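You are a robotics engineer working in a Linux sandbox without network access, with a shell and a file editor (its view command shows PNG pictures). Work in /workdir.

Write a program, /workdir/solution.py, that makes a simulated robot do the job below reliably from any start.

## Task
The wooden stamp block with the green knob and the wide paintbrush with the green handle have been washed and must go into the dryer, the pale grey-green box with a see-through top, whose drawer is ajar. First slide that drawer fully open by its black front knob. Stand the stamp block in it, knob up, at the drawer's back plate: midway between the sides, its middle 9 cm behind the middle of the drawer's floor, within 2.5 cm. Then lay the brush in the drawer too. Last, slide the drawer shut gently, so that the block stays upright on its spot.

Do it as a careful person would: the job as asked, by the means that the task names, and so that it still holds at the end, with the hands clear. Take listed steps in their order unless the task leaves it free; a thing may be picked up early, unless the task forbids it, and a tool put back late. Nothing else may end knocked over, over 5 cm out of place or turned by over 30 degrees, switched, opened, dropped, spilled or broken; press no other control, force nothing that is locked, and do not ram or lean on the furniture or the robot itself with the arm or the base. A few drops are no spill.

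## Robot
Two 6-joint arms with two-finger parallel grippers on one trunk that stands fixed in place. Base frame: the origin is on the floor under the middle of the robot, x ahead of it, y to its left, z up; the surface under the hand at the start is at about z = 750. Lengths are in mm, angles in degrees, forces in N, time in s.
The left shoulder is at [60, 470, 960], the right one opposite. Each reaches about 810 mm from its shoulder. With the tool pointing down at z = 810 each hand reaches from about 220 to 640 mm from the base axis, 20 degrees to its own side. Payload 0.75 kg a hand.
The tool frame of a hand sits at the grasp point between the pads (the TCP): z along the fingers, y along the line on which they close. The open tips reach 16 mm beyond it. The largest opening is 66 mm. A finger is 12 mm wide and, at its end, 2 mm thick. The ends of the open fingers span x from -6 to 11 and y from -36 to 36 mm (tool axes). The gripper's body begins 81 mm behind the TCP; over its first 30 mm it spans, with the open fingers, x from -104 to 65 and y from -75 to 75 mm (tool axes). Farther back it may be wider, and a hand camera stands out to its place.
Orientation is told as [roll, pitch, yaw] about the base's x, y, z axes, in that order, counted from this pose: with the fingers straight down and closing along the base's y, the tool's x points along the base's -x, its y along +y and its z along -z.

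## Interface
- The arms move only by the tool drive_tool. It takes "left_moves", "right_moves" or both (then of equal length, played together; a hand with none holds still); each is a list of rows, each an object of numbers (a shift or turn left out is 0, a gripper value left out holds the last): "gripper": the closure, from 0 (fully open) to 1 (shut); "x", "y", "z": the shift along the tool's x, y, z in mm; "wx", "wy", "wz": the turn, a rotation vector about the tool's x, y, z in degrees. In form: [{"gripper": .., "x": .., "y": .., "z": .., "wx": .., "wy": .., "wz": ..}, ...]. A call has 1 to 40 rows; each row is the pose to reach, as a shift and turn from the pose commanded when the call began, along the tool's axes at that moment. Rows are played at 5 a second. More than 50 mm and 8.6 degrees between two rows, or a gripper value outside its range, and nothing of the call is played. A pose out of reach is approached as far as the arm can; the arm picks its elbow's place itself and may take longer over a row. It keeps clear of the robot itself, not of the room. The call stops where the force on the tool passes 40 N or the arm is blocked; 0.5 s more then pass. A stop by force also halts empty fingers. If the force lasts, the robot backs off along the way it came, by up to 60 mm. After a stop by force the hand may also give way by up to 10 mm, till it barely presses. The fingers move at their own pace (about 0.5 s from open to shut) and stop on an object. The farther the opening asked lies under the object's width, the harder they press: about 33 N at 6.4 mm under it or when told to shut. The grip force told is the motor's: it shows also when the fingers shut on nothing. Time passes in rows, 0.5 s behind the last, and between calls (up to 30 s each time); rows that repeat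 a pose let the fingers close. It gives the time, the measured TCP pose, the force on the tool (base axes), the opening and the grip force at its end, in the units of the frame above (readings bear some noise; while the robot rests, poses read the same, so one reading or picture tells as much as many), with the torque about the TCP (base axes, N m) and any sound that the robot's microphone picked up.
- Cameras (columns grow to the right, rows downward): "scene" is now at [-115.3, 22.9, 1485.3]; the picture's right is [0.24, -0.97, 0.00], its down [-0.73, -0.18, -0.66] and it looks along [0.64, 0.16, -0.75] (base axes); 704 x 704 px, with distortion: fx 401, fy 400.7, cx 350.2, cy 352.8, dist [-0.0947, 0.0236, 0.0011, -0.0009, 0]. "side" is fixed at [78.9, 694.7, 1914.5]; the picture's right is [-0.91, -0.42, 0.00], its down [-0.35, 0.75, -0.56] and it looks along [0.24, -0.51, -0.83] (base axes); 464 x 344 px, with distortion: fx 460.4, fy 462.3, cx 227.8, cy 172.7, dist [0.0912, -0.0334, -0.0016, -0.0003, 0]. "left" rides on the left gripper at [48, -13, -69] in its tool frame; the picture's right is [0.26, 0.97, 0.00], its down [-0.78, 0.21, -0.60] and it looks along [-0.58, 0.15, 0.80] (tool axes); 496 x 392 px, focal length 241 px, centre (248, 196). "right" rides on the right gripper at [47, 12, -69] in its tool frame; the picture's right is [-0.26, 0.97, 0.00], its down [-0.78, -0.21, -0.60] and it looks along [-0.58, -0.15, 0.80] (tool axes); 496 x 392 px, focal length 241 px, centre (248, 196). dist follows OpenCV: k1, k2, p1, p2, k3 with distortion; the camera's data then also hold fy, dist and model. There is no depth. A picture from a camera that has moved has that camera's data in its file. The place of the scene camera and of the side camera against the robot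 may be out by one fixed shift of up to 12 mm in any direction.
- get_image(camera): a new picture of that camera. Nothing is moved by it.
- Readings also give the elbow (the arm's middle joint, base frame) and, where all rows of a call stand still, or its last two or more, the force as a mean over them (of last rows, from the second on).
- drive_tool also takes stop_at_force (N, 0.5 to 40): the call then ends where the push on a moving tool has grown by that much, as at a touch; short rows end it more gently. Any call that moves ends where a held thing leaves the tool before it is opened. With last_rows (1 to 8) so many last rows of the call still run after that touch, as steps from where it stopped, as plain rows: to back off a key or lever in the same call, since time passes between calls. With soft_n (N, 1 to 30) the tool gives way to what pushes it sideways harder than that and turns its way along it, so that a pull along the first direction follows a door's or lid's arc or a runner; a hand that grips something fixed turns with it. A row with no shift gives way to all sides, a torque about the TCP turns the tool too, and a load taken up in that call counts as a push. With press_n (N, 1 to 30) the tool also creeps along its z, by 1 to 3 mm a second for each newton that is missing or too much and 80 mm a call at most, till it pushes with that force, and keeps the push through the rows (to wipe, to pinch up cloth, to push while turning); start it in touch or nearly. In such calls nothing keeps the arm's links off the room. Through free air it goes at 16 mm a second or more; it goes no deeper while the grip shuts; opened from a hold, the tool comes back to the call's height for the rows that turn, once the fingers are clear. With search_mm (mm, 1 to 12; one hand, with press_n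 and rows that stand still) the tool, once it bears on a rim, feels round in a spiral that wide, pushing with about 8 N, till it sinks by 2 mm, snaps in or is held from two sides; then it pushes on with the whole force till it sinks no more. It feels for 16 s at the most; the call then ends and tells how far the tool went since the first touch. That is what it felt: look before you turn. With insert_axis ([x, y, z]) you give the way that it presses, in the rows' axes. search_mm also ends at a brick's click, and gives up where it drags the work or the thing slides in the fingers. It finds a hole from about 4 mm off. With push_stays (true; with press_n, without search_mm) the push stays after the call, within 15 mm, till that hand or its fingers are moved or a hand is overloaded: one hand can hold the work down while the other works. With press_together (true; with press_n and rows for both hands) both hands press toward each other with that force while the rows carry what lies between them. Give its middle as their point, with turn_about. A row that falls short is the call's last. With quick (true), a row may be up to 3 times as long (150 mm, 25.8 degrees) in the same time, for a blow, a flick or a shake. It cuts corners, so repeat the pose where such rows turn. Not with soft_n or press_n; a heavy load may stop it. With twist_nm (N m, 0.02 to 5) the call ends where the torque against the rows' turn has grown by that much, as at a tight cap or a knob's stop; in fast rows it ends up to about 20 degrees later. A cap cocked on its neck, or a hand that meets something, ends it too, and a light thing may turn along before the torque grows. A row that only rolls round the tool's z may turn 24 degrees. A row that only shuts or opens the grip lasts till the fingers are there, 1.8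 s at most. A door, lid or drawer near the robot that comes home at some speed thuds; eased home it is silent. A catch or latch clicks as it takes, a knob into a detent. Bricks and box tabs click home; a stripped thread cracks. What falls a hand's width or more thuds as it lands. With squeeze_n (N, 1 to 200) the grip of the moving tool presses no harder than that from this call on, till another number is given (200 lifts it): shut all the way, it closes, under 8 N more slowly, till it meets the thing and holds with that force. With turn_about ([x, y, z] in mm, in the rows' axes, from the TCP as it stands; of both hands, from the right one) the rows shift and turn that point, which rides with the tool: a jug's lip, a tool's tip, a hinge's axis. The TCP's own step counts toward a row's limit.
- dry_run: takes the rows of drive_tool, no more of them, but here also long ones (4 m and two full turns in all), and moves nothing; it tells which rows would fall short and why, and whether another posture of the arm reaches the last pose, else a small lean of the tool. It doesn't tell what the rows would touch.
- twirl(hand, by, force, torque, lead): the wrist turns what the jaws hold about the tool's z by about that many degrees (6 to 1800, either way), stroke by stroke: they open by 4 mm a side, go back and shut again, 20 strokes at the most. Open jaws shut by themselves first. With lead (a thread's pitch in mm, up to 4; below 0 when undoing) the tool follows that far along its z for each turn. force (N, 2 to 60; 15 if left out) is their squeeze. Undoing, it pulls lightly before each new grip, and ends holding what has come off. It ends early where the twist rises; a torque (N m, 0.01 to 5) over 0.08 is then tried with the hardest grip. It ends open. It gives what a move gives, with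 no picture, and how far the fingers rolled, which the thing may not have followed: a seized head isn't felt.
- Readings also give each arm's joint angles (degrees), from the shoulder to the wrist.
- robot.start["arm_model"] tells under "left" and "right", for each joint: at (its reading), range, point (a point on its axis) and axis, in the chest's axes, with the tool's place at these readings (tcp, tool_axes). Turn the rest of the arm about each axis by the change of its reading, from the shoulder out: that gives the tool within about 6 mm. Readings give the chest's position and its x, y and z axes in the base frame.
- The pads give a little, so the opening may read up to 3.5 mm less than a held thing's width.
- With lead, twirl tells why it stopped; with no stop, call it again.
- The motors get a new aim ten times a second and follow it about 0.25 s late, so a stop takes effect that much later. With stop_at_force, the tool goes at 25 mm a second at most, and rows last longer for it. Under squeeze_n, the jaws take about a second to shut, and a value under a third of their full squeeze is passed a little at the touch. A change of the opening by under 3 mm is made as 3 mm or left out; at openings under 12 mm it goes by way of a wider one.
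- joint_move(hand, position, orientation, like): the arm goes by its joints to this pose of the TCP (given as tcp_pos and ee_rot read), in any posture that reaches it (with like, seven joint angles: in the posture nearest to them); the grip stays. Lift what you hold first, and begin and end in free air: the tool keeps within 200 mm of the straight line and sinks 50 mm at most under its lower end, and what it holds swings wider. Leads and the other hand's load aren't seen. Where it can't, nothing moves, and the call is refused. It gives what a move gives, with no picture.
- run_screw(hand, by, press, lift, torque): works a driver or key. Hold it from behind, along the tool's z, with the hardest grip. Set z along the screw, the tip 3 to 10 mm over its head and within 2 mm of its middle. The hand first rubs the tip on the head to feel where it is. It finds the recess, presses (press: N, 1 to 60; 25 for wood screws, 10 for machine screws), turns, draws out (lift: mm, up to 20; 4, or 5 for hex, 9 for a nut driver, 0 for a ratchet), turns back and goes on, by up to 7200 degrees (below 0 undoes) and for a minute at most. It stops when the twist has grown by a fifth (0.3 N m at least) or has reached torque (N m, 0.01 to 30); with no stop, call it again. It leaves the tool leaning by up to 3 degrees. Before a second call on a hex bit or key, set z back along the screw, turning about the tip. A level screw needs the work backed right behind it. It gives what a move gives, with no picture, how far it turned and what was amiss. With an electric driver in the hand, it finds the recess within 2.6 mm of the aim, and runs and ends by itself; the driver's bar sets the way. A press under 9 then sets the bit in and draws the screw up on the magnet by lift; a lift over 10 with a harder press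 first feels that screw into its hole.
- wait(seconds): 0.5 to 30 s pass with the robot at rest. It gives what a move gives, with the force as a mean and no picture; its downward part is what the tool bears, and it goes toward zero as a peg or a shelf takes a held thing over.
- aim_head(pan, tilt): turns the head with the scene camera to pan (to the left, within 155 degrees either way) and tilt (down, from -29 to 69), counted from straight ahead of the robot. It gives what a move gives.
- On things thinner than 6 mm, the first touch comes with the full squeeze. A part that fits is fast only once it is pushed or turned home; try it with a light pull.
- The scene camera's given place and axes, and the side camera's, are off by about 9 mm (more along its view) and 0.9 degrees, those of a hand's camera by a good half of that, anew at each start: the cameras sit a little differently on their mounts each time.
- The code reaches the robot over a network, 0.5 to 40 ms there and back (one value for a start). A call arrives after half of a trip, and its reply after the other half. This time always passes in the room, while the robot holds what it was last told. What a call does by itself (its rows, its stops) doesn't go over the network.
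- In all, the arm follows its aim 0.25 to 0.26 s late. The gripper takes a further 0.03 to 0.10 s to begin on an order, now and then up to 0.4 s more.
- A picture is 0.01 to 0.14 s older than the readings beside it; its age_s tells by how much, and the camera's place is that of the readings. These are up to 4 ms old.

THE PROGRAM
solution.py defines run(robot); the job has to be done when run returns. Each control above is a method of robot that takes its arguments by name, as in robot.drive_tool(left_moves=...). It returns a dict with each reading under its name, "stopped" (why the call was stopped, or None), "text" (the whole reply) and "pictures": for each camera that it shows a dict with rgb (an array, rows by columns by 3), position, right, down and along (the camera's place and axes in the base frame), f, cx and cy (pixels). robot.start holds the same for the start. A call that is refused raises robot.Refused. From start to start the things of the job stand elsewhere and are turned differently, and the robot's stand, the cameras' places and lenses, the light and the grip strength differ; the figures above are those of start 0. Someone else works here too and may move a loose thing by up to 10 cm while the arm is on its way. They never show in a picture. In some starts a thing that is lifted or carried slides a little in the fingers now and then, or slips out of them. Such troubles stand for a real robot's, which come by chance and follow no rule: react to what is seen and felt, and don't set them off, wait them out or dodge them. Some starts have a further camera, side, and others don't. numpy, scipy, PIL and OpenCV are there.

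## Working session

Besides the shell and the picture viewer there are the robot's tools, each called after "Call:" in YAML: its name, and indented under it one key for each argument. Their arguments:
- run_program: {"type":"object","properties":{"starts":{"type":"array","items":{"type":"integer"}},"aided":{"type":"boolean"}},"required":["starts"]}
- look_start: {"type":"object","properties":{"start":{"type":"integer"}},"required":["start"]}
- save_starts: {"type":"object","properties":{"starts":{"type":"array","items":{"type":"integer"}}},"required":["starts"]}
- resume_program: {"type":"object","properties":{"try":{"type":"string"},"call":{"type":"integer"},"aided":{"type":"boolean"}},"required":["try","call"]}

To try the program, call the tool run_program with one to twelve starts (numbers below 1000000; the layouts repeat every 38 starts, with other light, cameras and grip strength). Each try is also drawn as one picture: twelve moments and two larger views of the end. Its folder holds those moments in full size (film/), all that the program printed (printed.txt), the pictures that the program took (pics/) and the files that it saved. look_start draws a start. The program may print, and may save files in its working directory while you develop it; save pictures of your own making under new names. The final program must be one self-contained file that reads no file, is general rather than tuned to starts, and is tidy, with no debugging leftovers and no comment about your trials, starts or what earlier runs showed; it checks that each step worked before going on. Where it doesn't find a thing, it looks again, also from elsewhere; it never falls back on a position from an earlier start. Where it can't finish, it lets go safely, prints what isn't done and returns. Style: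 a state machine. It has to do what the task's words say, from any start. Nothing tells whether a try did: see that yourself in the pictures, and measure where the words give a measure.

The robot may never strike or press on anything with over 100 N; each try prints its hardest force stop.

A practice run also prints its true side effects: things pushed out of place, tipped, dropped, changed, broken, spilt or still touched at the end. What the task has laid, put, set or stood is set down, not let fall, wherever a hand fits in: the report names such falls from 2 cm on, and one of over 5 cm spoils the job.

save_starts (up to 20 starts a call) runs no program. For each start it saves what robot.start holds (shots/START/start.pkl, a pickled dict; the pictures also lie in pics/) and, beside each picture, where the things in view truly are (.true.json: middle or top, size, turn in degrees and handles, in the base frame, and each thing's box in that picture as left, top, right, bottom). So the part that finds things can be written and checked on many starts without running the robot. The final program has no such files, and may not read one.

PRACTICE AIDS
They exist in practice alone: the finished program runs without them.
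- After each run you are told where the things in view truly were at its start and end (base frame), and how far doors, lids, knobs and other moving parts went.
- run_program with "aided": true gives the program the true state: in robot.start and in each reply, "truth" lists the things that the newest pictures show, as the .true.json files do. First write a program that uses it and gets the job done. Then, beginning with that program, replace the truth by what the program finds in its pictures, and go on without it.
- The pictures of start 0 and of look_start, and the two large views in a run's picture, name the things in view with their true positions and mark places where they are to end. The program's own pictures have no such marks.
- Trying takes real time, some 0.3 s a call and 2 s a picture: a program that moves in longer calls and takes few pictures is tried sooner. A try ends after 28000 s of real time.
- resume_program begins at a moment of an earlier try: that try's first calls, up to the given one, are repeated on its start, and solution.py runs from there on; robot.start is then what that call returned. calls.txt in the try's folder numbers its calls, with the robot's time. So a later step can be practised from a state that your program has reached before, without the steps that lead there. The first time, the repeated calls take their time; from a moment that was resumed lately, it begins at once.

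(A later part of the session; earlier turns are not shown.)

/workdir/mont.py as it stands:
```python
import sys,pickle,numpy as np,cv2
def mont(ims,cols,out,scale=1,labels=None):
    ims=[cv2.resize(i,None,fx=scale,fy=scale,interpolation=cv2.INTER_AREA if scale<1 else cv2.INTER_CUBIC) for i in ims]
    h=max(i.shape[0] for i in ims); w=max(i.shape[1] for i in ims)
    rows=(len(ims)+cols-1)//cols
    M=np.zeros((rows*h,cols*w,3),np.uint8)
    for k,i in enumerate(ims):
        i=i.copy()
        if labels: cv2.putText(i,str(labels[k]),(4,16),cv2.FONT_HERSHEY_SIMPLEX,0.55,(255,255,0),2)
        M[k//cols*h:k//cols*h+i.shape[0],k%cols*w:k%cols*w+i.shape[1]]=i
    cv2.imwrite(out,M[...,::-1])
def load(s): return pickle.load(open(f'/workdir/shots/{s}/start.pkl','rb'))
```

View /workdir/v/a.png

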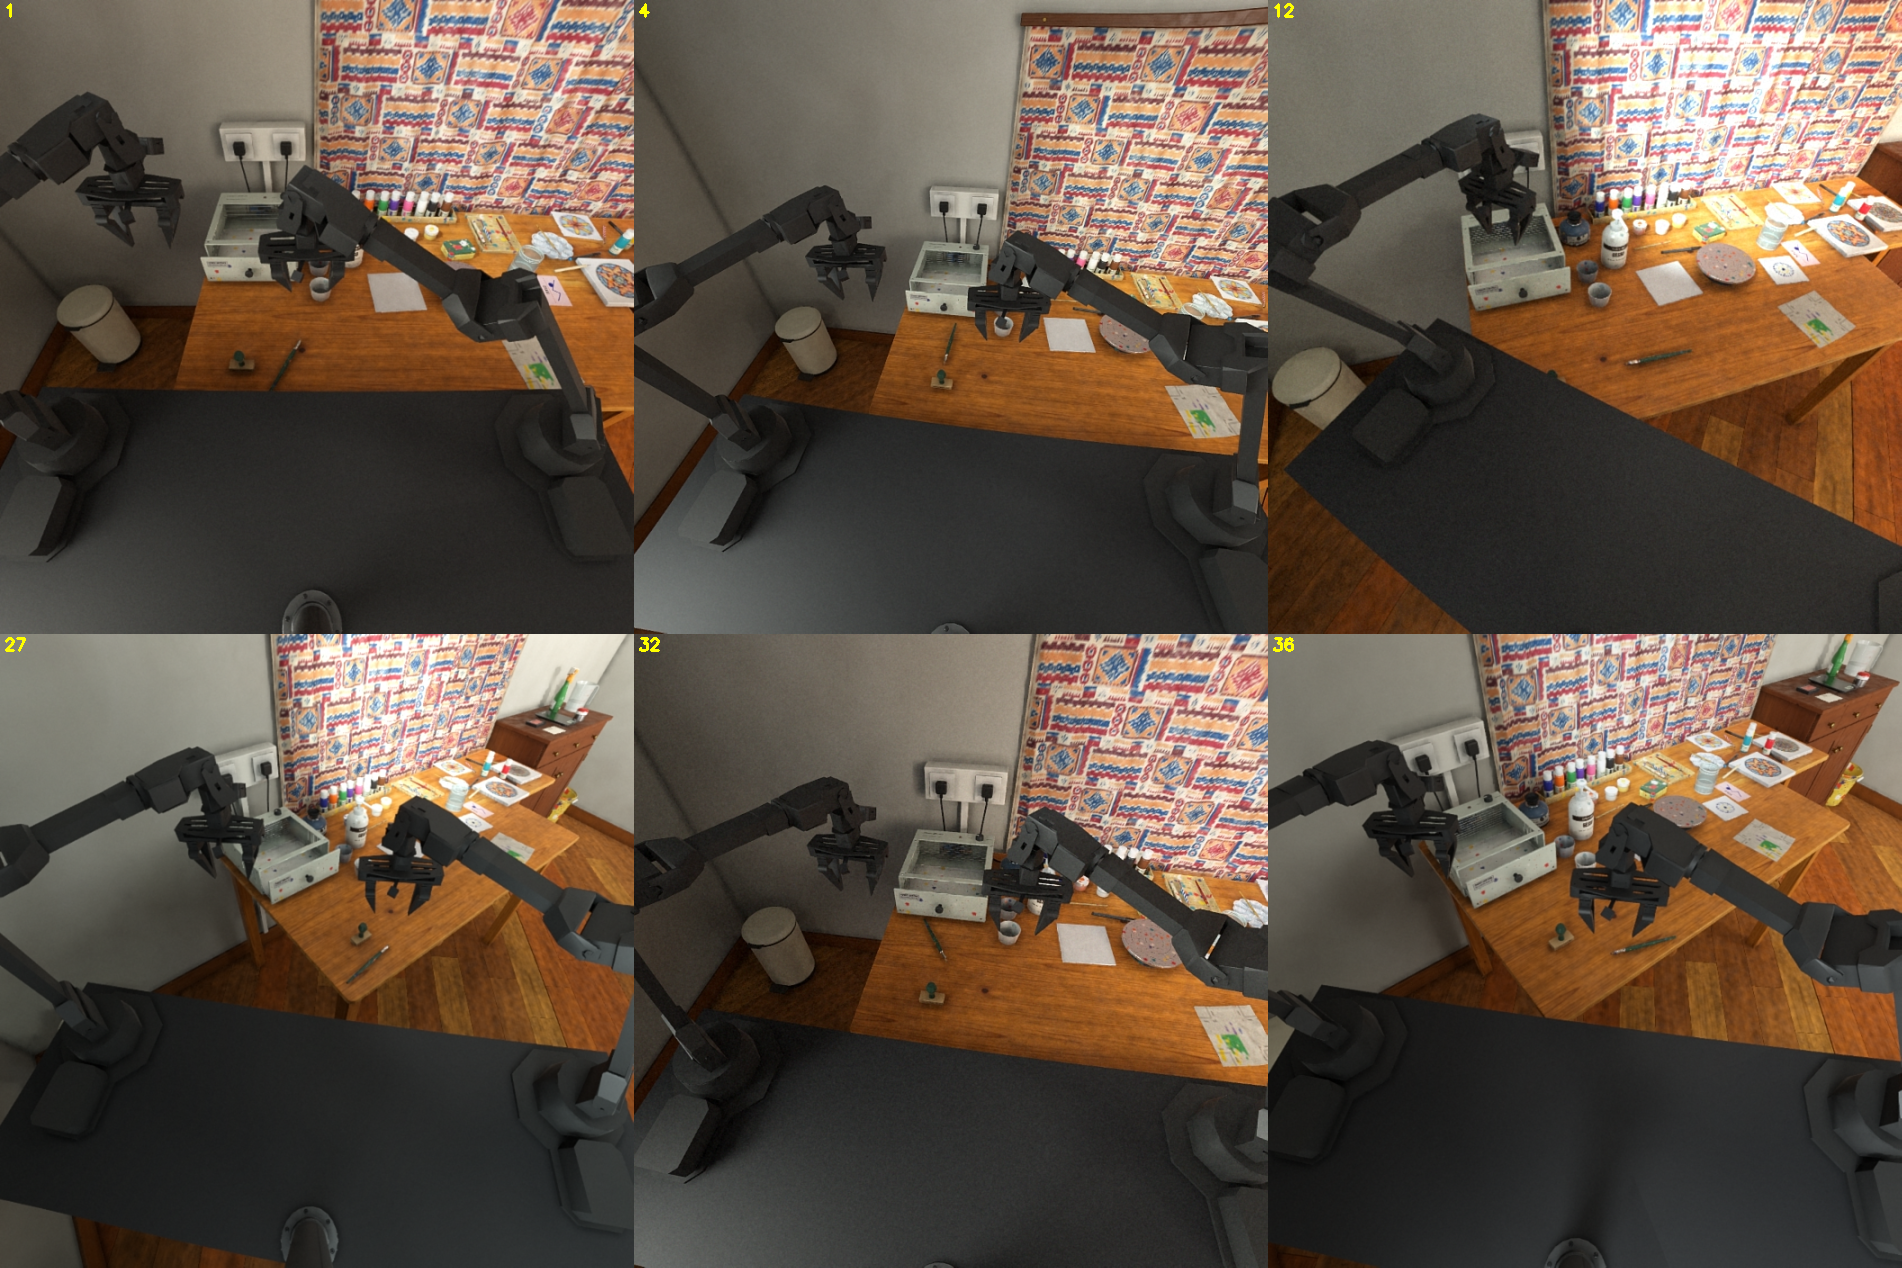

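```bash
cd /workdir; python3 -c "
from mont import *
ims=[]
a=load(0)['pictures']; ims.append(cv2.resize(a['scene']['rgb'][210:490,270:480],None,fx=3.2,fy=3.2,interpolation=cv2.INTER_CUBIC))
a=load(32)['pictures']; ims.append(cv2.resize(a['scene']['rgb'][190:430,260:440],None,fx=3.7,fy=3.7,interpolation=cv2.INTER_CUBIC))
a=load(36)['pictures']; ims.append(cv2.resize(a['scene']['rgb'][150:390,160:340],None,fx=3.7,fy=3.7,interpolation=cv2.INTER_CUBIC))
mont(ims,3,'v/a.png')
S=[0,4,12,17,32,36]
mont([load(s)['pictures']['left']['rgb'] for s in S],3,'v/b.png',1.25,S)
"
```

```text
(no output)
```

View /workdir/v/a.png

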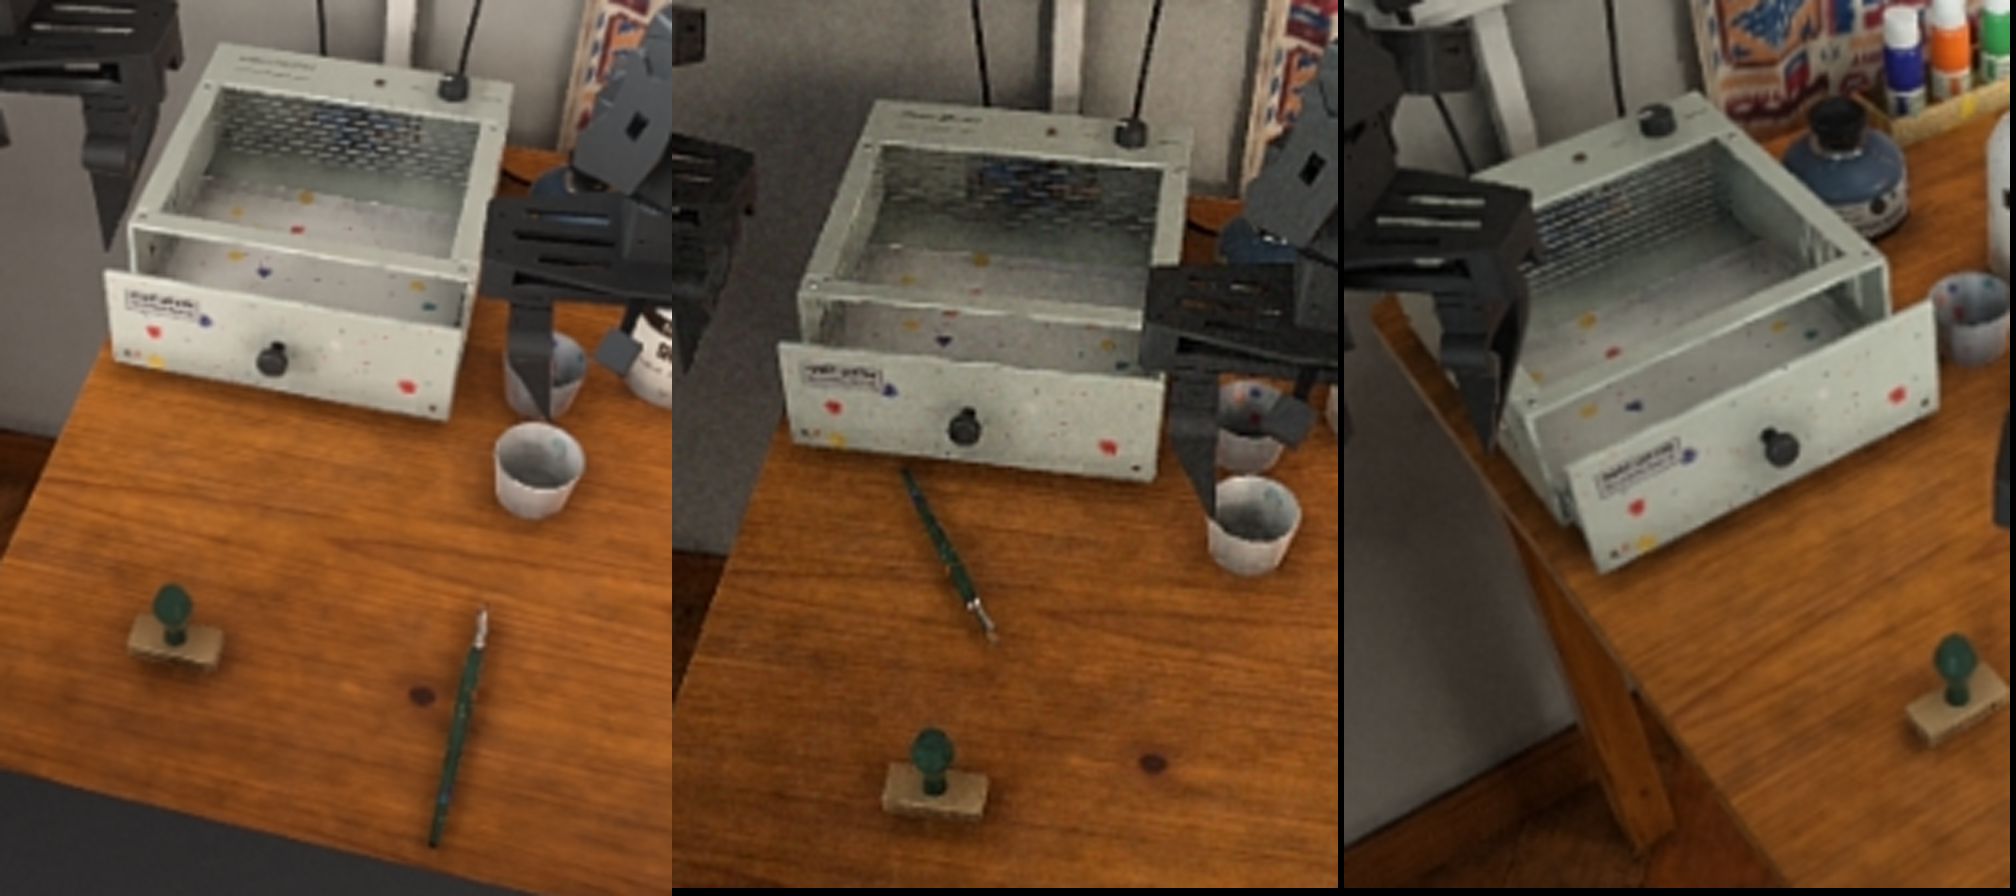

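View /workdir/v/b.png

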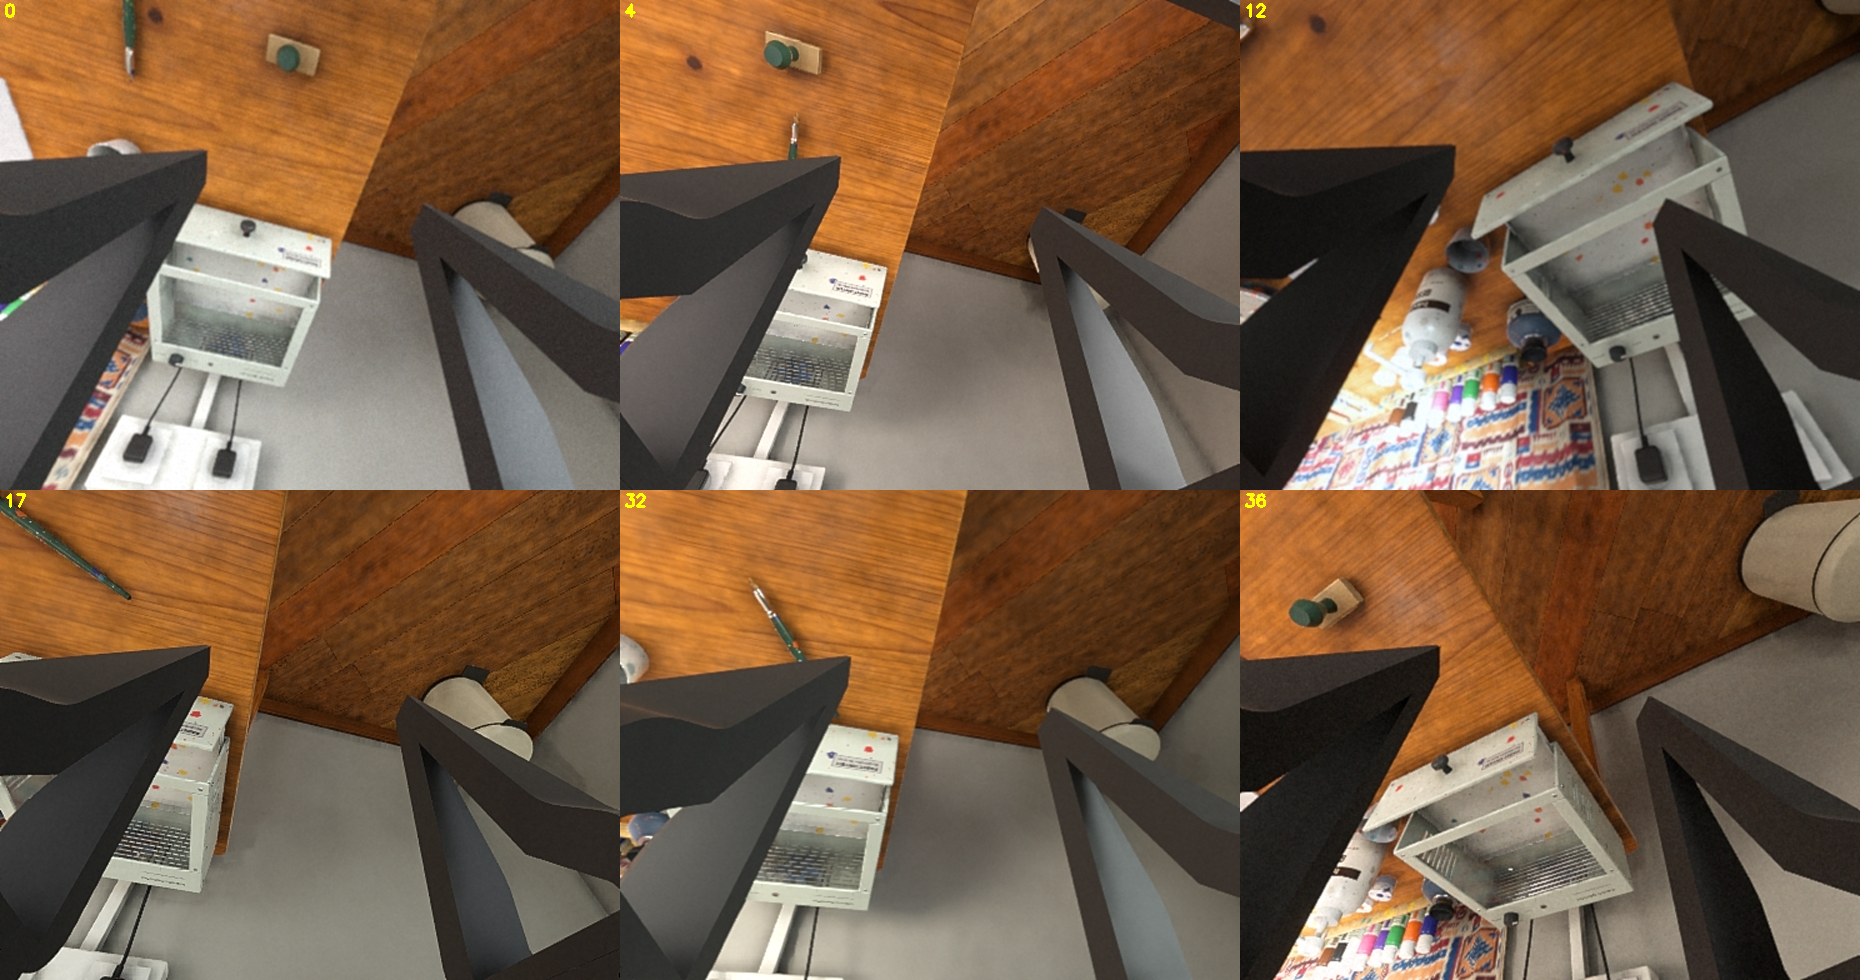

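```bash
cd /workdir; cat > geo.py <<'E'
import numpy as np, cv2, json, glob, pickle
def camR(p): return np.array([p['right'],p['down'],p['along']],float)
def K(p): return np.array([[p['f'],0,p['cx']],[0,p.get('fy',p['f']),p['cy']],[0,0,1.]])
def D(p): return np.array(p.get('dist',np.zeros(5)),float)
def proj(p,X):
    X=np.atleast_2d(np.array(X,float)); c=(X-np.array(p['position']))@camR(p).T
    return cv2.projectPoints(c,np.zeros(3),np.zeros(3),K(p),D(p))[0][:,0]
def ray(p,uv):
    n=cv2.undistortPoints(np.array(uv,float).reshape(-1,1,2),K(p),D(p))[:,0]
    return np.c_[n,np.ones(len(n))]@camR(p)
def hit(p,uv,z):
    r=ray(p,uv); o=np.array(p['position']); return o+r*((z-o[2])/r[:,2])[:,None]
def truth(s):
    T={}
    for f in glob.glob(f'/workdir/shots/{s}/pics/*.true.json'):
        for t in json.load(open(f))['things']: T[t['name']]=t
    return T
E
python3 -c "
from mont import *
from geo import *
for s in [1,12,0]:
    P=load(s)['pictures']
    for c in P: print(s,c,{k:(np.round(v,3).tolist() if k not in('rgb','model') else 0) for k,v in P[c].items()})
P=load(1)['pictures']
for z in (800,820,833,850,870): print(z,hit(P['scene'],[[200,433],[500,435]],z))
P=load(0)['pictures']
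for z in (800,820,833,850,870): print(z,hit(P['side'],[[236,340],[350,80]],z))
S=[1,12,3,11,27,36]
mont([load(s)['pictures']['side']['rgb'] for s in S],3,'v/b.png',1.4,S)
"
```

```text
1 scene {'position': [-117.4, -0.2, 1479.1], 'right': [-0.002, -1.0, 0.0], 'down': [-0.794, 0.002, -0.608], 'along': [0.608, -0.001, -0.794], 'f': 366.7, 'cx': 350.2, 'cy': 352.8, 'fy': 366.5, 'dist': [-0.095, 0.024, 0.001, -0.001, 0.0], 'model': 0, 'age_s': 0.016, 'rgb': 0}
1 right {'position': [242.1, 12.2, 1121.2], 'right': [0.255, 0.967, -0.013], 'down': [0.78, -0.198, 0.594], 'along': [0.572, -0.162, -0.804], 'f': 241.2, 'cx': 248.0, 'cy': 196.0, 'age_s': 0.036, 'rgb': 0}
1 left {'position': [267.5, 263.9, 1199.5], 'right': [-0.253, 0.967, 0.006], 'down': [0.779, 0.2, 0.594], 'along': [0.573, 0.156, -0.804], 'f': 241.2, 'cx': 248.0, 'cy': 196.0, 'age_s': 0.021, 'rgb': 0}
1 side {'position': [502.3, -596.1, 1351.9], 'right': [0.999, 0.044, 0.0], 'down': [0.022, -0.484, -0.875], 'along': [-0.039, 0.874, -0.484], 'f': 460.4, 'cx': 227.8, 'cy': 172.7, 'fy': 462.3, 'dist': [0.091, -0.033, -0.002, -0.0, 0.0], 'model': 0, 'age_s': 0.101, 'rgb': 0}
12 scene {'position': [-126.2, 44.1, 1482.0], 'right': [0.48, -0.877, 0.0], 'down': [-0.679, -0.371, -0.633], 'along': [0.556, 0.304, -0.774], 'f': 386.3, 'cx': 350.2, 'cy': 352.8, 'fy': 386.1, 'dist': [-0.095, 0.024, 0.001, -0.001, 0.0], 'model': 0, 'age_s': 0.032, 'rgb': 0}
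12 right {'position': [348.8, -456.2, 1107.0], 'right': [0.258, 0.966, -0.003], 'down': [0.782, -0.207, 0.588], 'along': [0.568, -0.154, -0.809], 'f': 241.2, 'cx': 248.0, 'cy': 196.0, 'age_s': 0.017, 'rgb': 0}
12 left {'position': [253.3, 437.0, 1132.3], 'right': [-0.254, 0.967, 0.003], 'down': [0.781, 0.204, 0.59], 'along': [0.57, 0.152, -0.807], 'f': 241.2, 'cx': 248.0, 'cy': 196.0, 'age_s': 0.045, 'rgb': 0}
12 side {'position': [1097.8, -389.6, 1536.2], 'right': [0.476, 0.879, 0.0], 'down': [0.476, -0.258, -0.84], 'along': [-0.739, 0.4, -0.542], 'f': 340.8, 'cx': 227.8, 'cy': 172.7, 'fy': 342.2, 'dist': [0.091, -0.033, -0.002, -0.0, 0.0], 'model': 0, 'age_s': 0.091, 'rgb': 0}
0 scene {'position': [-115.3, 22.9, 1485.3], 'right': [0.242, -0.97, 0.0], 'down': [-0.729, -0.182, -0.66], 'along': [0.64, 0.16, -0.752], 'f': 401.0, 'cx': 350.2, 'cy': 352.8, 'fy': 400.7, 'dist': [-0.095, 0.024, 0.001, -0.001, 0.0], 'model': 0, 'age_s': 0.03, 'rgb': 0}
0 right {'position': [304.8, -26.1, 1102.4], 'right': [0.254, 0.967, -0.011], 'down': [0.78, -0.198, 0.593], 'along': [0.571, -0.16, -0.805], 'f': 241.2, 'cx': 248.0, 'cy': 196.0, 'age_s': 0.035, 'rgb': 0}
0 left {'position': [285.9, 241.1, 1182.1], 'right': [-0.254, 0.967, 0.012], 'down': [0.781, 0.198, 0.593], 'along': [0.571, 0.16, -0.805], 'f': 241.2, 'cx': 248.0, 'cy': 196.0, 'age_s': 0.033, 'rgb': 0}
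0 side {'position': [78.9, 694.7, 1914.5], 'right': [-0.905, -0.425, 0.0], 'down': [-0.352, 0.751, -0.558], 'along': [0.237, -0.506, -0.83], 'f': 460.4, 'cx': 227.8, 'cy': 172.7, 'fy': 462.3, 'dist': [0.091, -0.033, -0.002, -0.0, 0.0], 'model': 0, 'age_s': 0.043, 'rgb': 0}
800 [[ 198.38866004  303.96785618  800.        ]
 [ 192.26123789 -304.62333756  800.        ]]
820 [[ 189.08844917  295.00988662  820.        ]
 [ 183.14148416 -295.65784389  820.        ]]
833 [[ 183.04331211  289.18720641  833.        ]
 [ 177.21364423 -289.830273    833.        ]]
850 [[ 175.13813287  281.57293229  850.        ]
 [ 169.46185356 -282.20960338  850.        ]]
870 [[ 165.837922    272.61496274  870.        ]
 [ 160.34209983 -273.24410971  870.        ]]
800 [[ 181.68748128  430.70374815  800.        ]
 [ 186.30438219 -493.44761261  800.        ]]
820 [[ 179.84293249  435.44123136  820.        ]
 [ 184.37698188 -472.12598654  820.        ]]
833 [[ 178.64397578  438.52059544  833.        ]
 [ 183.12417168 -458.26692959  833.        ]]
850 [[ 177.0761093   442.54745617  850.        ]
 [ 181.48588141 -440.14354744  850.        ]]
870 [[ 175.23156052  447.28493938  870.        ]
 [ 179.55848111 -418.82192137  870.        ]]
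```

View /workdir/v/b.png

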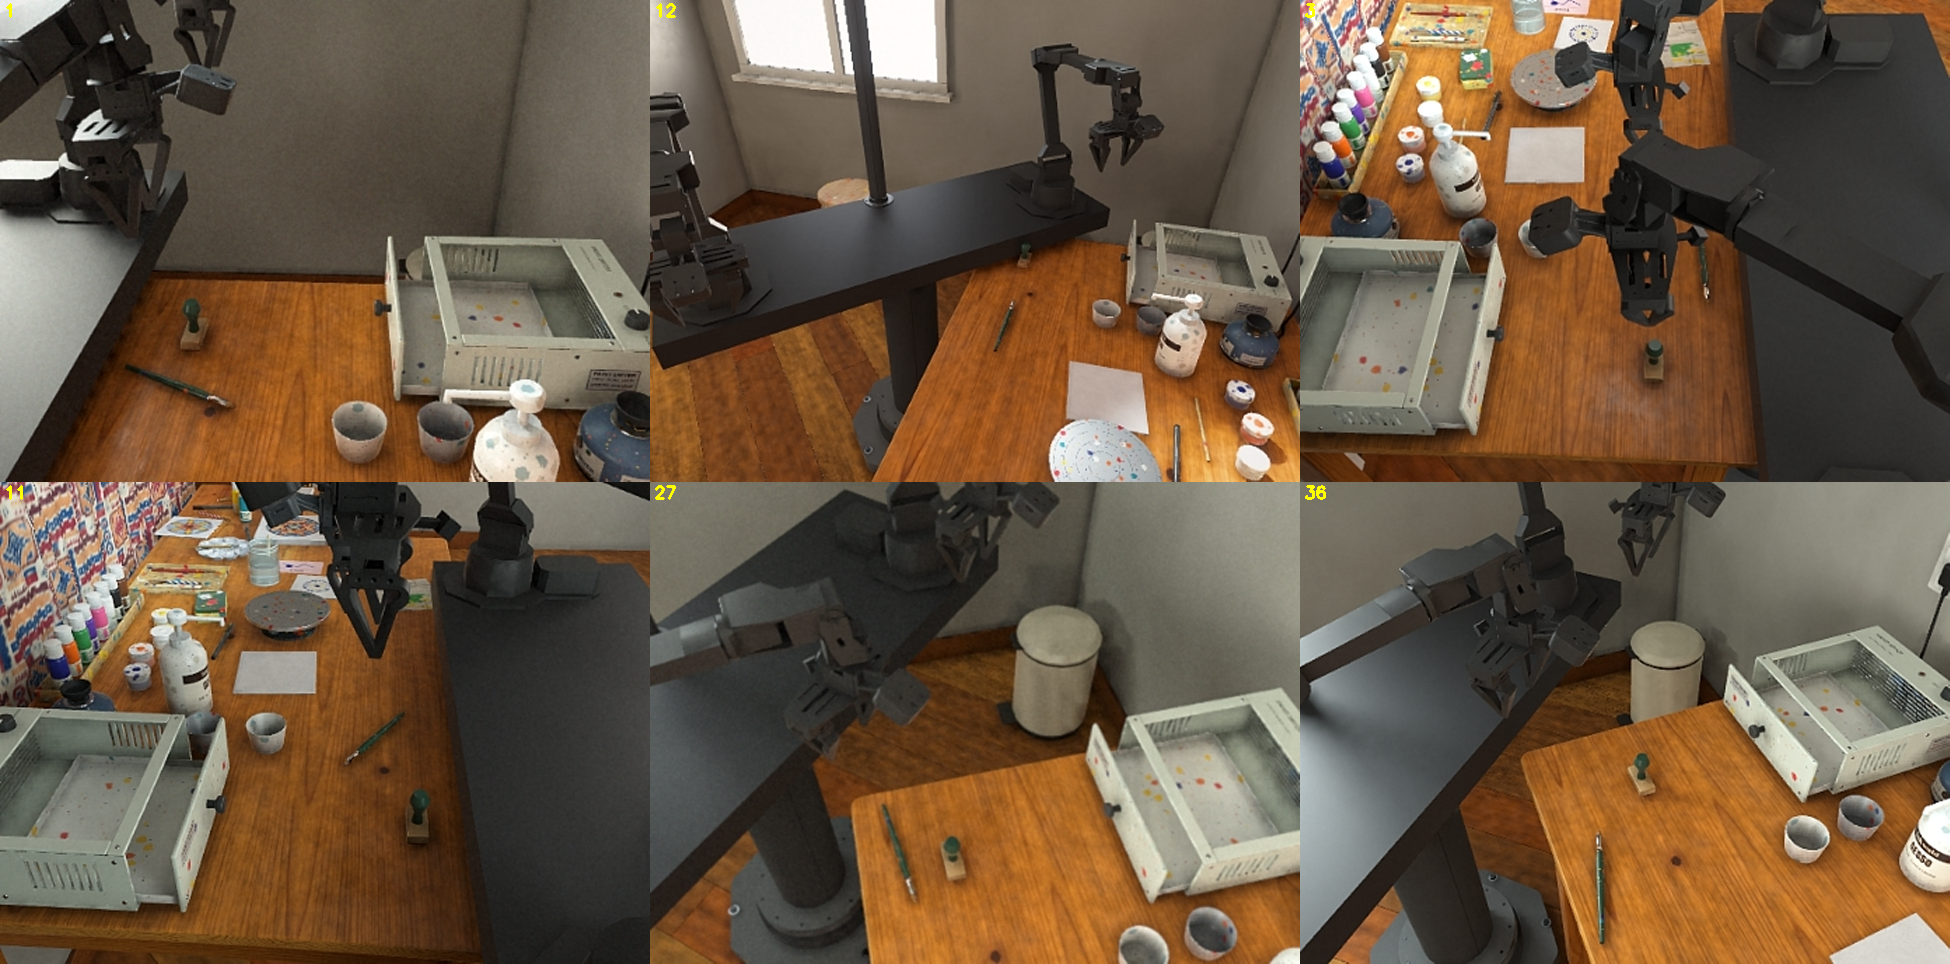

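```bash
cd /workdir; cat > lib0.py <<'E'
import numpy as np, pickle, time
from scipy.spatial.transform import Rotation as Rot
R0=np.diag([-1.,1,-1])
def Rof(e): return Rot.from_euler('xyz',e,degrees=True).as_matrix()@R0
def eof(R): return Rot.from_matrix(R@R0).as_euler('xyz',degrees=True)
def ori(yaw,lean=0):
    return Rot.from_euler('ZY',[yaw,-lean],degrees=True).as_matrix()@R0
LOG=[]
class Arm:
    def __init__(s,robot,h):
        s.r=robot;s.h=h;s.last=robot.start
        s.p=np.array(robot.start[h+'_tcp_pos'],float);s.R=Rof(robot.start[h+'_ee_rot'])
    def go(s,p,R=None,step=30,g=None,hold=0,**kw):
        R=s.R if R is None else R
        p=np.array(p,float)
        d=s.R.T@(p-s.p); w=Rot.from_matrix(s.R.T@R).as_rotvec(degrees=True)
        n=int(max(1,np.ceil(np.linalg.norm(d)/step),np.ceil(np.linalg.norm(w)/7)))
        rows=[]
        for i in list(range(1,n+1))+[n]*hold:
            a=i/n; row=dict(zip(['x','y','z','wx','wy','wz'],map(float,np.r_[d*a,w*a])))
            if g is not None: row['gripper']=g
            rows.append(row)
        o=s.r.drive_tool(**{s.h+'_moves':rows},**kw)
        s.p=p;s.R=R;s.last=o
        h=s.h
        print(h,'cmd',p.round(1),eof(R).round(1),'got',o[h+'_tcp_pos'],o[h+'_ee_rot'],'F',o[h+'_ft_force'],'w',o[h+'_width'],o[h+'_grip_force'],'t',o['time'],o['stopped'],list(o.get('pictures',{})))
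        return o
    def snap(s,tag,cam=None):
        o=s.r.get_image(camera=cam or s.h)
        LOG.append(dict(tag=tag,cam=cam or s.h,pic=o['pictures'][cam or s.h],state={k:v for k,v in s.last.items() if k not in('pictures',)},cmd=(s.p.copy(),s.R.copy())))
        return o
def save(name='log.pkl'): pickle.dump(LOG,open(name,'wb'))
E
cat lib0.py > solution.py; cat >> solution.py <<'E'
def run(robot):
    L=Arm(robot,'left');Rr=Arm(robot,'right')
    o=Rr.go([300,-400,1050],ori(0))
    print(o['text']); print({k:v for k,v in o.items() if k not in('pictures','text')})
    o=L.snap('scene0','scene'); print(o['text'], list(o))
    o=robot.dry_run(left_moves=[dict(x=-600.,z=200.)]); print(o['text'], {k:v for k,v in o.items() if k not in('pictures','text')})
    for i,(p,yaw,lean) in enumerate([([400,185,1000],0,0),([450,185,950],0,0),([480,185,900],0,0),([500,185,870],0,0),([520,185,850],0,0),([450,185,900],0,20),([480,185,850],0,30),([450,185,950],0,-20),([520,185,980],0,-30),([450,50,950],30,0),([450,320,950],-30,0),([325,196,930],0,-30),([325,196,900],0,0),([325,196,850],0,0),([310,196,850],0,30),([318,2,900],0,0),([318,2,830],0,0),([318,2,800],0,0)]):
        L.go(p,ori(yaw,lean),hold=2); L.snap('v%d'%i)
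    L.go([330,100,900],ori(0))
    for g in (0.25,0.5,0.75,1,0):
        L.go(L.p,g=g,hold=3); L.snap('g%.2f'%g)
    L.go([330,200,1000],ori(0))
    Rr.go([330,-100,1000],ori(90,40)); Rr.snap('other')
    Rr.go([330,-30,960],ori(90,50)); Rr.snap('other2')
    L.go([330,200,1000],ori(-90)); Rr.snap('other3')
    save()
E
```

```text
(no output)
```

Call:
run_program:
  starts: [0]
  aided: true

```text
start 0: the program ran to its end; ended at 53 s after 57 calls; force stops 0; side effects: none; picture: runs/003_start0/film.png
truly, at the start (base frame, mm): dryer drawer middle [637.0, 185.0, 782.0], slid to 50.0 (shut 0.0, open 205.0); rubber stamp middle [325.0, 196.0, 783.0], turned -90.0 degrees; dryer tray top [682.0, 185.0, 765.0], turned -90.0 degrees; wide brush middle [318.0, 2.0, 756.0], turned -2.0 degrees; gesso cup middle [520.0, -20.0, 771.0], turned -90.0 degrees; gesso pump middle [659.0, -115.0, 923.0], slid to -0.0 (shut 0.0, open 13.0); mixing cup middle [620.0, -15.0, 771.0], turned -90.0 degrees; practice canvas board middle [535.0, -245.0, 752.0], turned -86.0 degrees; gesso bottle middle [670.0, -115.0, 820.0], turned -90.0 degrees
truly, at the end (base frame, mm): dryer drawer middle [637.0, 185.0, 782.0], slid to 50.0 (shut 0.0, open 205.0); rubber stamp middle [325.0, 196.0, 783.0], turned -90.0 degrees; dryer tray top [682.0, 185.0, 765.0], turned -90.0 degrees; wide brush middle [318.0, 2.0, 756.0], turned -2.0 degrees; gesso cup middle [520.0, -20.0, 771.0], turned -90.0 degrees; gesso pump middle [659.0, -115.0, 923.0], slid to -0.0 (shut 0.0, open 13.0); mixing cup middle [620.0, -15.0, 771.0], turned -90.0 degrees; practice canvas board middle [535.0, -245.0, 752.0], turned -86.0 degrees; gesso bottle middle [670.0, -115.0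, 820.0], turned -90.0 degrees
truly, parts that move: dryer drawer slides from 0 (shut) to 205 (open) mm: 50 at the start, 50 to 50 on the way, 50 at the end; gesso pump slides from 0 (shut) to 13 (open) mm: -0 at the start, -0 to -0 on the way, -0 at the end; wheel head turns from 0 (shut) to 360 (open) degrees: -0 at the start, -0 to -0 on the way, -0 at the end; mixer power button slides from 0 (shut) to 2 (open) mm: -0 at the start, -0 to -0 on the way, -0 at the end; dryer dial turns from 0 (shut) to 180 (open) degrees: 0 at the start, 0 to 0 on the way, 0 at the end; mixer cup slides from 0 (shut) to 4 (open) mm: -0 at the start, -0 to -0 on the way, -0 at the end; dryer fan turns from 0 (shut) to 360 (open) degrees: 0 at the start, 0 to 0 on the way, 0 at the end
, 0.3] w 65.9 0.1 t 17.0 None []
left cmd [450.  50. 950.] [ 0.  0. 30.] got [413.2, 53.6, 925.9] [-2.6, -5.0, 30.2] F [-13.9, 18.7, -2.6] w 65.9 0.0 t 19.3 None []
left cmd [450. 320. 950.] [  0.   0. -30.] got [410.6, 319.7, 918.5] [2.4, -3.8, -29.9] F [14.8, -7.1, -1.1] w 65.9 0.1 t 22.1 None []
left cmd [325. 196. 930.] [ 0. 30.  0.] got [290.0, 197.9, 895.3] [-0.4, 23.3, -0.1] F [-8.2, 9.0, -0.2] w 65.9 0.0 t 24.4 None []
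left cmd [325. 196. 900.] [0. 0. 0.] got [294.1, 197.6, 857.8] [0.8, -5.0, 0.1] F [9.7, -10.8, -3.2] w 65.9 0.0 t 26.4 None []
left cmd [325. 196. 850.] [0. 0. 0.] got [300.5, 193.5, 819.2] [-0.7, -6.2, 0.0] F [2.0, -1.8, 6.5] w 65.9 0.1 t 27.7 None []
left cmd [310. 196. 850.] [  0. -30.   0.] got [285.8, 193.8, 816.8] [-1.0, -36.2, 0.8] F [2.3, -3.2, 3.6] w 65.9 0.2 t 29.6 None []
left cmd [318.   2. 900.] [0. 0. 0.] got [284.9, 3.0, 866.1] [0.0, -6.2, -0.3] F [-9.0, 19.3, -0.1] w 65.9 0.2 t 32.0 None []
left cmd [318.   2. 830.] [0. 0. 0.] got [293.4, 0.6, 798.7] [-0.4, -6.2, -0.4] F [0.7, -2.7, 5.5] w 65.9 0.0 t 33.5 None []
left cmd [318.   2. 800.] [0. 0. 0.] got [296.1, 1.2, 769.1] [-0.2, -6.1, -0.4] F [1.3, -5.5, 9.8] w 65.9 0.1 t 34.7 None []
left cmd [330. 100. 900.] [0. 0. 0.] got [297.7, 99.5, 852.5] [0.9, -5.6, -0.1] F [6.6, -13.9, -5.2] w 65.9 0.0 t 36.2 None []
left cmd [330. 100. 900.] [0. 0. 0.] got [296.8, 101.8, 852.4] [1.1, -5.5, -0.1] F [6.8, -12.1, -6.5] w 50.0 0.0 t 37.8 None []
left cmd [330. 100. 900.] [0. 0. 0.] got [296.5, 102.3, 852.6] [1.2, -5.4, -0.2] F [4.1, -7.0, -6.9] w 33.1 0.0 t 39.3 None []
left cmd [330. 100. 900.] [0. 0. 0.] got [296.4, 102.6, 852.9] [1.3, -5.4, -0.2] F [2.9, -4.4, -6.4] w 16.0 0.0 t 40.8 None []
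left cmd [330. 100. 900.] [0. 0. 0.] got [296.3, 102.1, 852.9] [1.1, -5.3, -0.2] F [7.3, -14.4, -3.2] w 0.0 25.6 t 42.4 None []
left cmd [330. 100. 900.] [0. 0. 0.] got [296.6, 102.8, 853.3] [1.2, -5.3, -0.2] F [1.1, -4.0, -6.3] w 65.9 0.0 t 44.1 None []
left cmd [ 330.  200. 1000.] [0. 0. 0.] got [288.8, 196.9, 956.0] [0.5, -5.9, 0.0] F [8.4, -11.2, 0.2] w 65.9 0.0 t 45.7 None []
right cmd [ 330. -100. 1000.] [ -0. -40.  90.] got [327.9, -104.8, 1004.8] [-0.2, -40.3, 90.1] F [-9.4, -8.9, -0.9] w 65.9 0.0 t 49.1 None []
right cmd [330. -30. 960.] [  0. -50.  90.] got [329.6, -34.0, 963.7] [-0.6, -49.9, 90.6] F [-8.1, -9.8, 1.2] w 65.9 0.2 t 50.2 None []
left cmd [ 330.  200. 1000.] [  0.   0. -90.] got [287.6, 200.4, 956.9] [5.3, 0.8, -89.6] F [6.5, -9.2, -1.5] w 65.9 0.1 t 53.4 None []
```

```bash
cd /workdir; ls runs/003_start0 runs/003_start0/pics | head -60; cut -c1-900 runs/003_start0/printed.txt | head -70; head -20 runs/003_start0/calls.txt | cut -c1-300
```

```text
runs/003_start0:
calls.txt
film
film.png
log.pkl
pics
printed.txt
solution.py

runs/003_start0/pics:
000_left.json
000_left.png
000_right.json
000_right.png
000_scene.json
000_scene.png
000_side.json
000_side.png
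002_scene.json
002_scene.png
005_left.json
005_left.png
007_left.json
007_left.png
009_left.json
009_left.png
012_left.json
012_left.png
014_left.json
014_left.png
016_left.json
016_left.png
018_left.json
018_left.png
021_left.json
021_left.png
023_left.json
023_left.png
025_left.json
025_left.png
028_left.json
028_left.png
030_left.json
030_left.png
032_left.json
032_left.png
035_left.json
035_left.png
037_left.json
037_left.png
039_left.json
039_left.png
042_left.json
042_left.png
044_left.json
044_left.png
047_left.json
047_left.png
050_left.json
050_left.png
right cmd [ 300. -400. 1050.] [0. 0. 0.] got [303.4, -399.2, 1049.4] [0.7, 0.4, 0.1] F [11.9, 4.5, 3.1] w 65.9 0.1 t 3.2 None []
time: 3.2
left_tcp_pos: [332.8, 254.0, 1112.4]
left_ee_rot: [0.4, 0.5, -0.2]
left_ft_force: [0.0, -2.0, 1.4]
left_torque: [0.07, -0.04, 0.06]
left_width: 65.9
left_grip_force: 0.0
left_joint angles: [38.3, -1.0, 0.0, 81.2, 0.1, 100.5, 38.1]
left_elbow: [103.0, 436.0, 1261.1]
right_tcp_pos: [303.4, -399.2, 1049.4]
right_ee_rot: [0.7, 0.4, 0.1]
right_ft_force: [11.9, 4.5, 3.1]
right_torque: [0.04, -0.43, -0.05]
right_width: 65.9
right_grip_force: 0.1
right_joint angles: [15.6, -19.8, 0.0, 112.3, 0.8, 87.6, 15.5]
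right_elbow: [16.1, -481.9, 1262.0]
right joints allow a turn about the tool's z of: [160.0, -190.0]
chest position: [0.0, 0.0, 960.0]
chest axes: [[1.0, 0.0, 0.0], [0.0, 1.0, 0.0], [0.0, 0.0, 1.0]]
head pan, tilt: [14.0, 48.7]
{'stopped': None, 'time': 3.2, 'left_tcp_pos': [332.8, 254.0, 1112.4], 'left_ee_rot': [0.4, 0.5, -0.2], 'left_ft_force': [0.0, -2.0, 1.4], 'left_torque': [0.07, -0.04, 0.06], 'left_width': 65.9, 'left_grip_force': 0.0, 'left_joint angles': [38.3, -1.0, 0.0, 81.2, 0.1, 100.5, 38.1], 'left_elbow': [103.0, 436.0, 1261.1], 'right_tcp_pos': [303.4, -399.2, 1049.4], 'right_ee_rot': [0.7, 0.4, 0.1], 'right_ft_force': [11.9, 4.5, 3.1], 'right_torque': [0.04, -0.43, -0.05], 'right_width': 65.9, 'right_grip_force': 0.1, 'right_joint angles': [15.6, -19.8, 0.0, 112.3, 0.8, 87.6, 15.5], 'right_elbow': [16.1, -481.9, 1262.0], "right joints allow a turn about the tool's z of": [160.0, -190.0], 'chest position': [0.0, 0.0, 960.0], 'chest axes': [[1.0, 0.0, 0.0], [0.0, 1.0, 0.0], [0.0, 0.0, 1.0]], 'head pan, tilt': [14.0, 48.7], 'truth': [{'name': 'dryer drawer', 'centre': [637.0, 185.0, 782.0], 'handle
taken ['stopped', 'text', 'taken', 'truth', 'pictures']
left hand would fall short: row 1 (row 1: the arm is stretched; short by 401.0 mm and 0.0 degrees; no clear posture reaches the last pose from here) {'stopped': None, 'left hand would fall short': 'row 1 (row 1: the arm is stretched; short by 401.0 mm and 0.0 degrees; no clear posture reaches the last pose from here)', 'truth': [{'name': 'dryer drawer', 'centre': [637.0, 185.0, 782.0], 'handles': [[548.0, 185.0, 808.0]], 'moves': 'slides', 'axis': [-1.0, 0.0, 0.0], 'now': 50.0, 'shut_open': [0.0, 205.0]}, {'name': 'rubber stamp', 'centre': [325.0, 196.0, 783.0], 'size': [60.0, 28.0, 66.0], 'yaw': -90.0, 'tilt':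 0, 'foot_top_z': [750.0, 816.0]}, {'name': 'dryer tray', 'top': [682.0, 185.0, 765.0], 'size': [244.0, 212.0], 'yaw': -90.0}, {'name': 'wide brush', 'centre': [318.0, 2.0, 756.0], 'size': [185.0, 12.0, 12.0], 'yaw': -2.0, 'tilt': 2, 'foot_top_z': [747.0, 764.0]}, {'name': 'wheel h
left cmd [ 400.  185. 1000.] [0. 0. 0.] got [397.6, 186.6, 1002.9] [0.1, 0.2, -0.1] F [-11.9, 11.9, -4.0] w 65.9 0.0 t 5.1 None []
left cmd [450. 185. 950.] [0. 0. 0.] got [446.2, 185.2, 953.5] [0.1, 0.2, -0.1] F [-15.4, 10.6, -3.3] w 65.9 0.2 t 6.7 None []
left cmd [480. 185. 900.] [0. 0. 0.] got [477.6, 184.3, 902.9] [0.1, 0.3, -0.1] F [-15.8, 9.6, -0.1] w 65.9 0.1 t 8.0 None []
left cmd [500. 185. 870.] [0. 0. 0.] got [498.0, 183.3, 872.8] [0.2, 0.3, -0.1] F [-17.6, 9.5, 1.1] w 65.9 0.0 t 9.4 None []
left cmd [520. 185. 850.] [0. 0. 0.] got [517.4, 184.6, 853.5] [0.1, 0.3, -0.1] F [-20.3, 11.8, 1.4] w 65.9 0.1 t 10.5 None []
left cmd [450. 185. 900.] [  0. -20.   0.] got [450.8, 186.5, 889.6] [1.0, -18.7, -0.2] F [14.1, -11.2, -2.1] w 65.9 0.0 t 12.1 None []
left cmd [480. 185. 850.] [  0. -30.   0.] got [483.0, 185.0, 858.4] [-0.7, -30.3, 0.7] F [2.2, -1.6, 4.8] w 65.9 0.0 t 13.4 None []
left cmd [450. 185. 950.] [ 0. 20.  0.] got [447.7, 185.3, 952.1] [0.1, 19.9, -0.1] F [-21.3, 13.3, -4.7] w 65.9 0.0 t 15.9 None []
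left cmd [520. 185. 980.] [ 0. 30.  0.] got [476.7, 185.6, 961.8] [0.3, 25.2, 0.3] F [-6.6, 2.8, 0.3] w 65.9 0.1 t 17.0 None []
left cmd [450.  50. 950.] [ 0.  0. 30.] got [413.2, 53.6, 925.9] [-2.6, -5.0, 30.2] F [-13.9, 18.7, -2.6] w 65.9 0.0 t 19.3 None []
left cmd [450. 320. 950.] [  0.   0. -30.] got [410.6, 319.7, 918.5] [2.4, -3.8, -29.9] F [14.8, -7.1, -1.1] w 65.9 0.1 t 22.1 None []
left cmd [325. 196. 930.] [ 0. 30.  0.] got [290.0, 197.9, 895.3] [-0.4, 23.3, -0.1] F [-8.2, 9.0, -0.2] w 65.9 0.0 t 24.4 None []
left cmd [325. 196. 900.] [0. 0. 0.] got [294.1, 197.6, 857.8] [0.8, -5.0, 0.1] F [9.7, -10.8, -3.2] w 65.9 0.0 t 26.4 None []
left cmd [325. 196. 850.] [0. 0. 0.] got [300.5, 193.5, 819.2] [-0.7, -6.2, 0.0] F [2.0, -1.8, 6.5] w 65.9 0.1 t 27.7 None []
left cmd [310. 196. 850.] [  0. -30.   0.] got [285.8, 193.8, 816.8] [-1.0, -36.2, 0.8] F [2.3, -3.2, 3.6] w 65.9 0.2 t 29.6 None []
left cmd [318.   2. 900.] [0. 0. 0.] got [284.9, 3.0, 866.1] [0.0, -6.2, -0.3] F [-9.0, 19.3, -0.1] w 65.9 0.2 t 32.0 None []
left cmd [318.   2. 830.] [0. 0. 0.] got [293.4, 0.6, 798.7] [-0.4, -6.2, -0.4] F [0.7, -2.7, 5.5] w 65.9 0.0 t 33.5 None []
left cmd [318.   2. 800.] [0. 0. 0.] got [296.1, 1.2, 769.1] [-0.2, -6.1, -0.4] F [1.3, -5.5, 9.8] w 65.9 0.1 t 34.7 None []
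left cmd [330. 100. 900.] [0. 0. 0.] got [297.7, 99.5, 852.5] [0.9, -5.6, -0.1] F [6.6, -13.9, -5.2] w 65.9 0.0 t 36.2 None []
left cmd [330. 100. 900.] [0. 0. 0.] got [296.8, 101.8, 852.4] [1.1, -5.5, -0.1] F [6.8, -12.1, -6.5] w 50.0 0.0 t 37.8 None []
left cmd [330. 100. 900.] [0. 0. 0.] got [296.5, 102.3, 852.6] [1.2, -5.4, -0.2] F [4.1, -7.0, -6.9] w 33.1 0.0 t 39.3 None []
left cmd [330. 100. 900.] [0. 0. 0.] got [296.4, 102.6, 852.9] [1.3, -5.4, -0.2] F [2.9, -4.4, -6.4] w 16.0 0.0 t 40.8 None []
left cmd [330. 100. 900.] [0. 0. 0.] got [296.3, 102.1, 852.9] [1.1, -5.3, -0.2] F [7.3, -14.4, -3.2] w 0.0 25.6 t 42.4 None []
left cmd [330. 100. 900.] [0. 0. 0.] got [296.6, 102.8, 853.3] [1.2, -5.3, -0.2] F [1.1, -4.0, -6.3] w 65.9 0.0 t 44.1 None []
left cmd [ 330.  200. 1000.] [0. 0. 0.] got [288.8, 196.9, 956.0] [0.5, -5.9, 0.0] F [8.4, -11.2, 0.2] w 65.9 0.0 t 45.7 None []
right cmd [ 330. -100. 1000.] [ -0. -40.  90.] got [327.9, -104.8, 1004.8] [-0.2, -40.3, 90.1] F [-9.4, -8.9, -0.9] w 65.9 0.0 t 49.1 None []
right cmd [330. -30. 960.] [  0. -50.  90.] got [329.6, -34.0, 963.7] [-0.6, -49.9, 90.6] F [-8.1, -9.8, 1.2] w 65.9 0.2 t 50.2 None []
left cmd [ 330.  200. 1000.] [  0.   0. -90.] got [287.6, 200.4, 956.9] [5.3, 0.8, -89.6] F [6.5, -9.2, -1.5] w 65.9 0.1 t 53.4 None []
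1 3.2 s drive_tool
2 3.2 s get_image
3 3.2 s dry_run
4 5.1 s drive_tool
5 5.2 s get_image
6 6.7 s drive_tool
7 6.7 s get_image
8 8.0 s drive_tool
9 8.0 s get_image
10 9.4 s drive_tool
11 9.4 s get_image
12 10.5 s drive_tool
13 10.5 s get_image
14 12.1 s drive_tool
15 12.1 s get_image
16 13.4 s drive_tool
17 13.4 s get_image
18 15.9 s drive_tool
19 16.0 s get_image
20 17.0 s drive_tool
```

```bash
cd /workdir; python3 -c "
from mont import *
from geo import *
L=pickle.load(open('runs/003_start0/log.pkl','rb'))
def ov(e):
    im=e['pic']['rgb'].copy()
    for X in ([548,185,808],[325,196,816],[325,196,750],[318+92,2-3,756],[318-92,5,756]):
        c=(np.array(X)-e['pic']['position'])@e['pic']['along']
        if c>10:
            u=proj(e['pic'],X)[0]; cv2.drawMarker(im,tuple(int(x) for x in u),(255,0,255),cv2.MARKER_CROSS,8)
    return im
mont([ov(e) for e in L[1:13]],4,'v/a.png',1,[e['tag'] for e in L[1:13]])
mont([ov(e) for e in L[13:]],4,'v/b.png',1,[e['tag'] for e in L[13:]])
"
```

```text
(no output)
```

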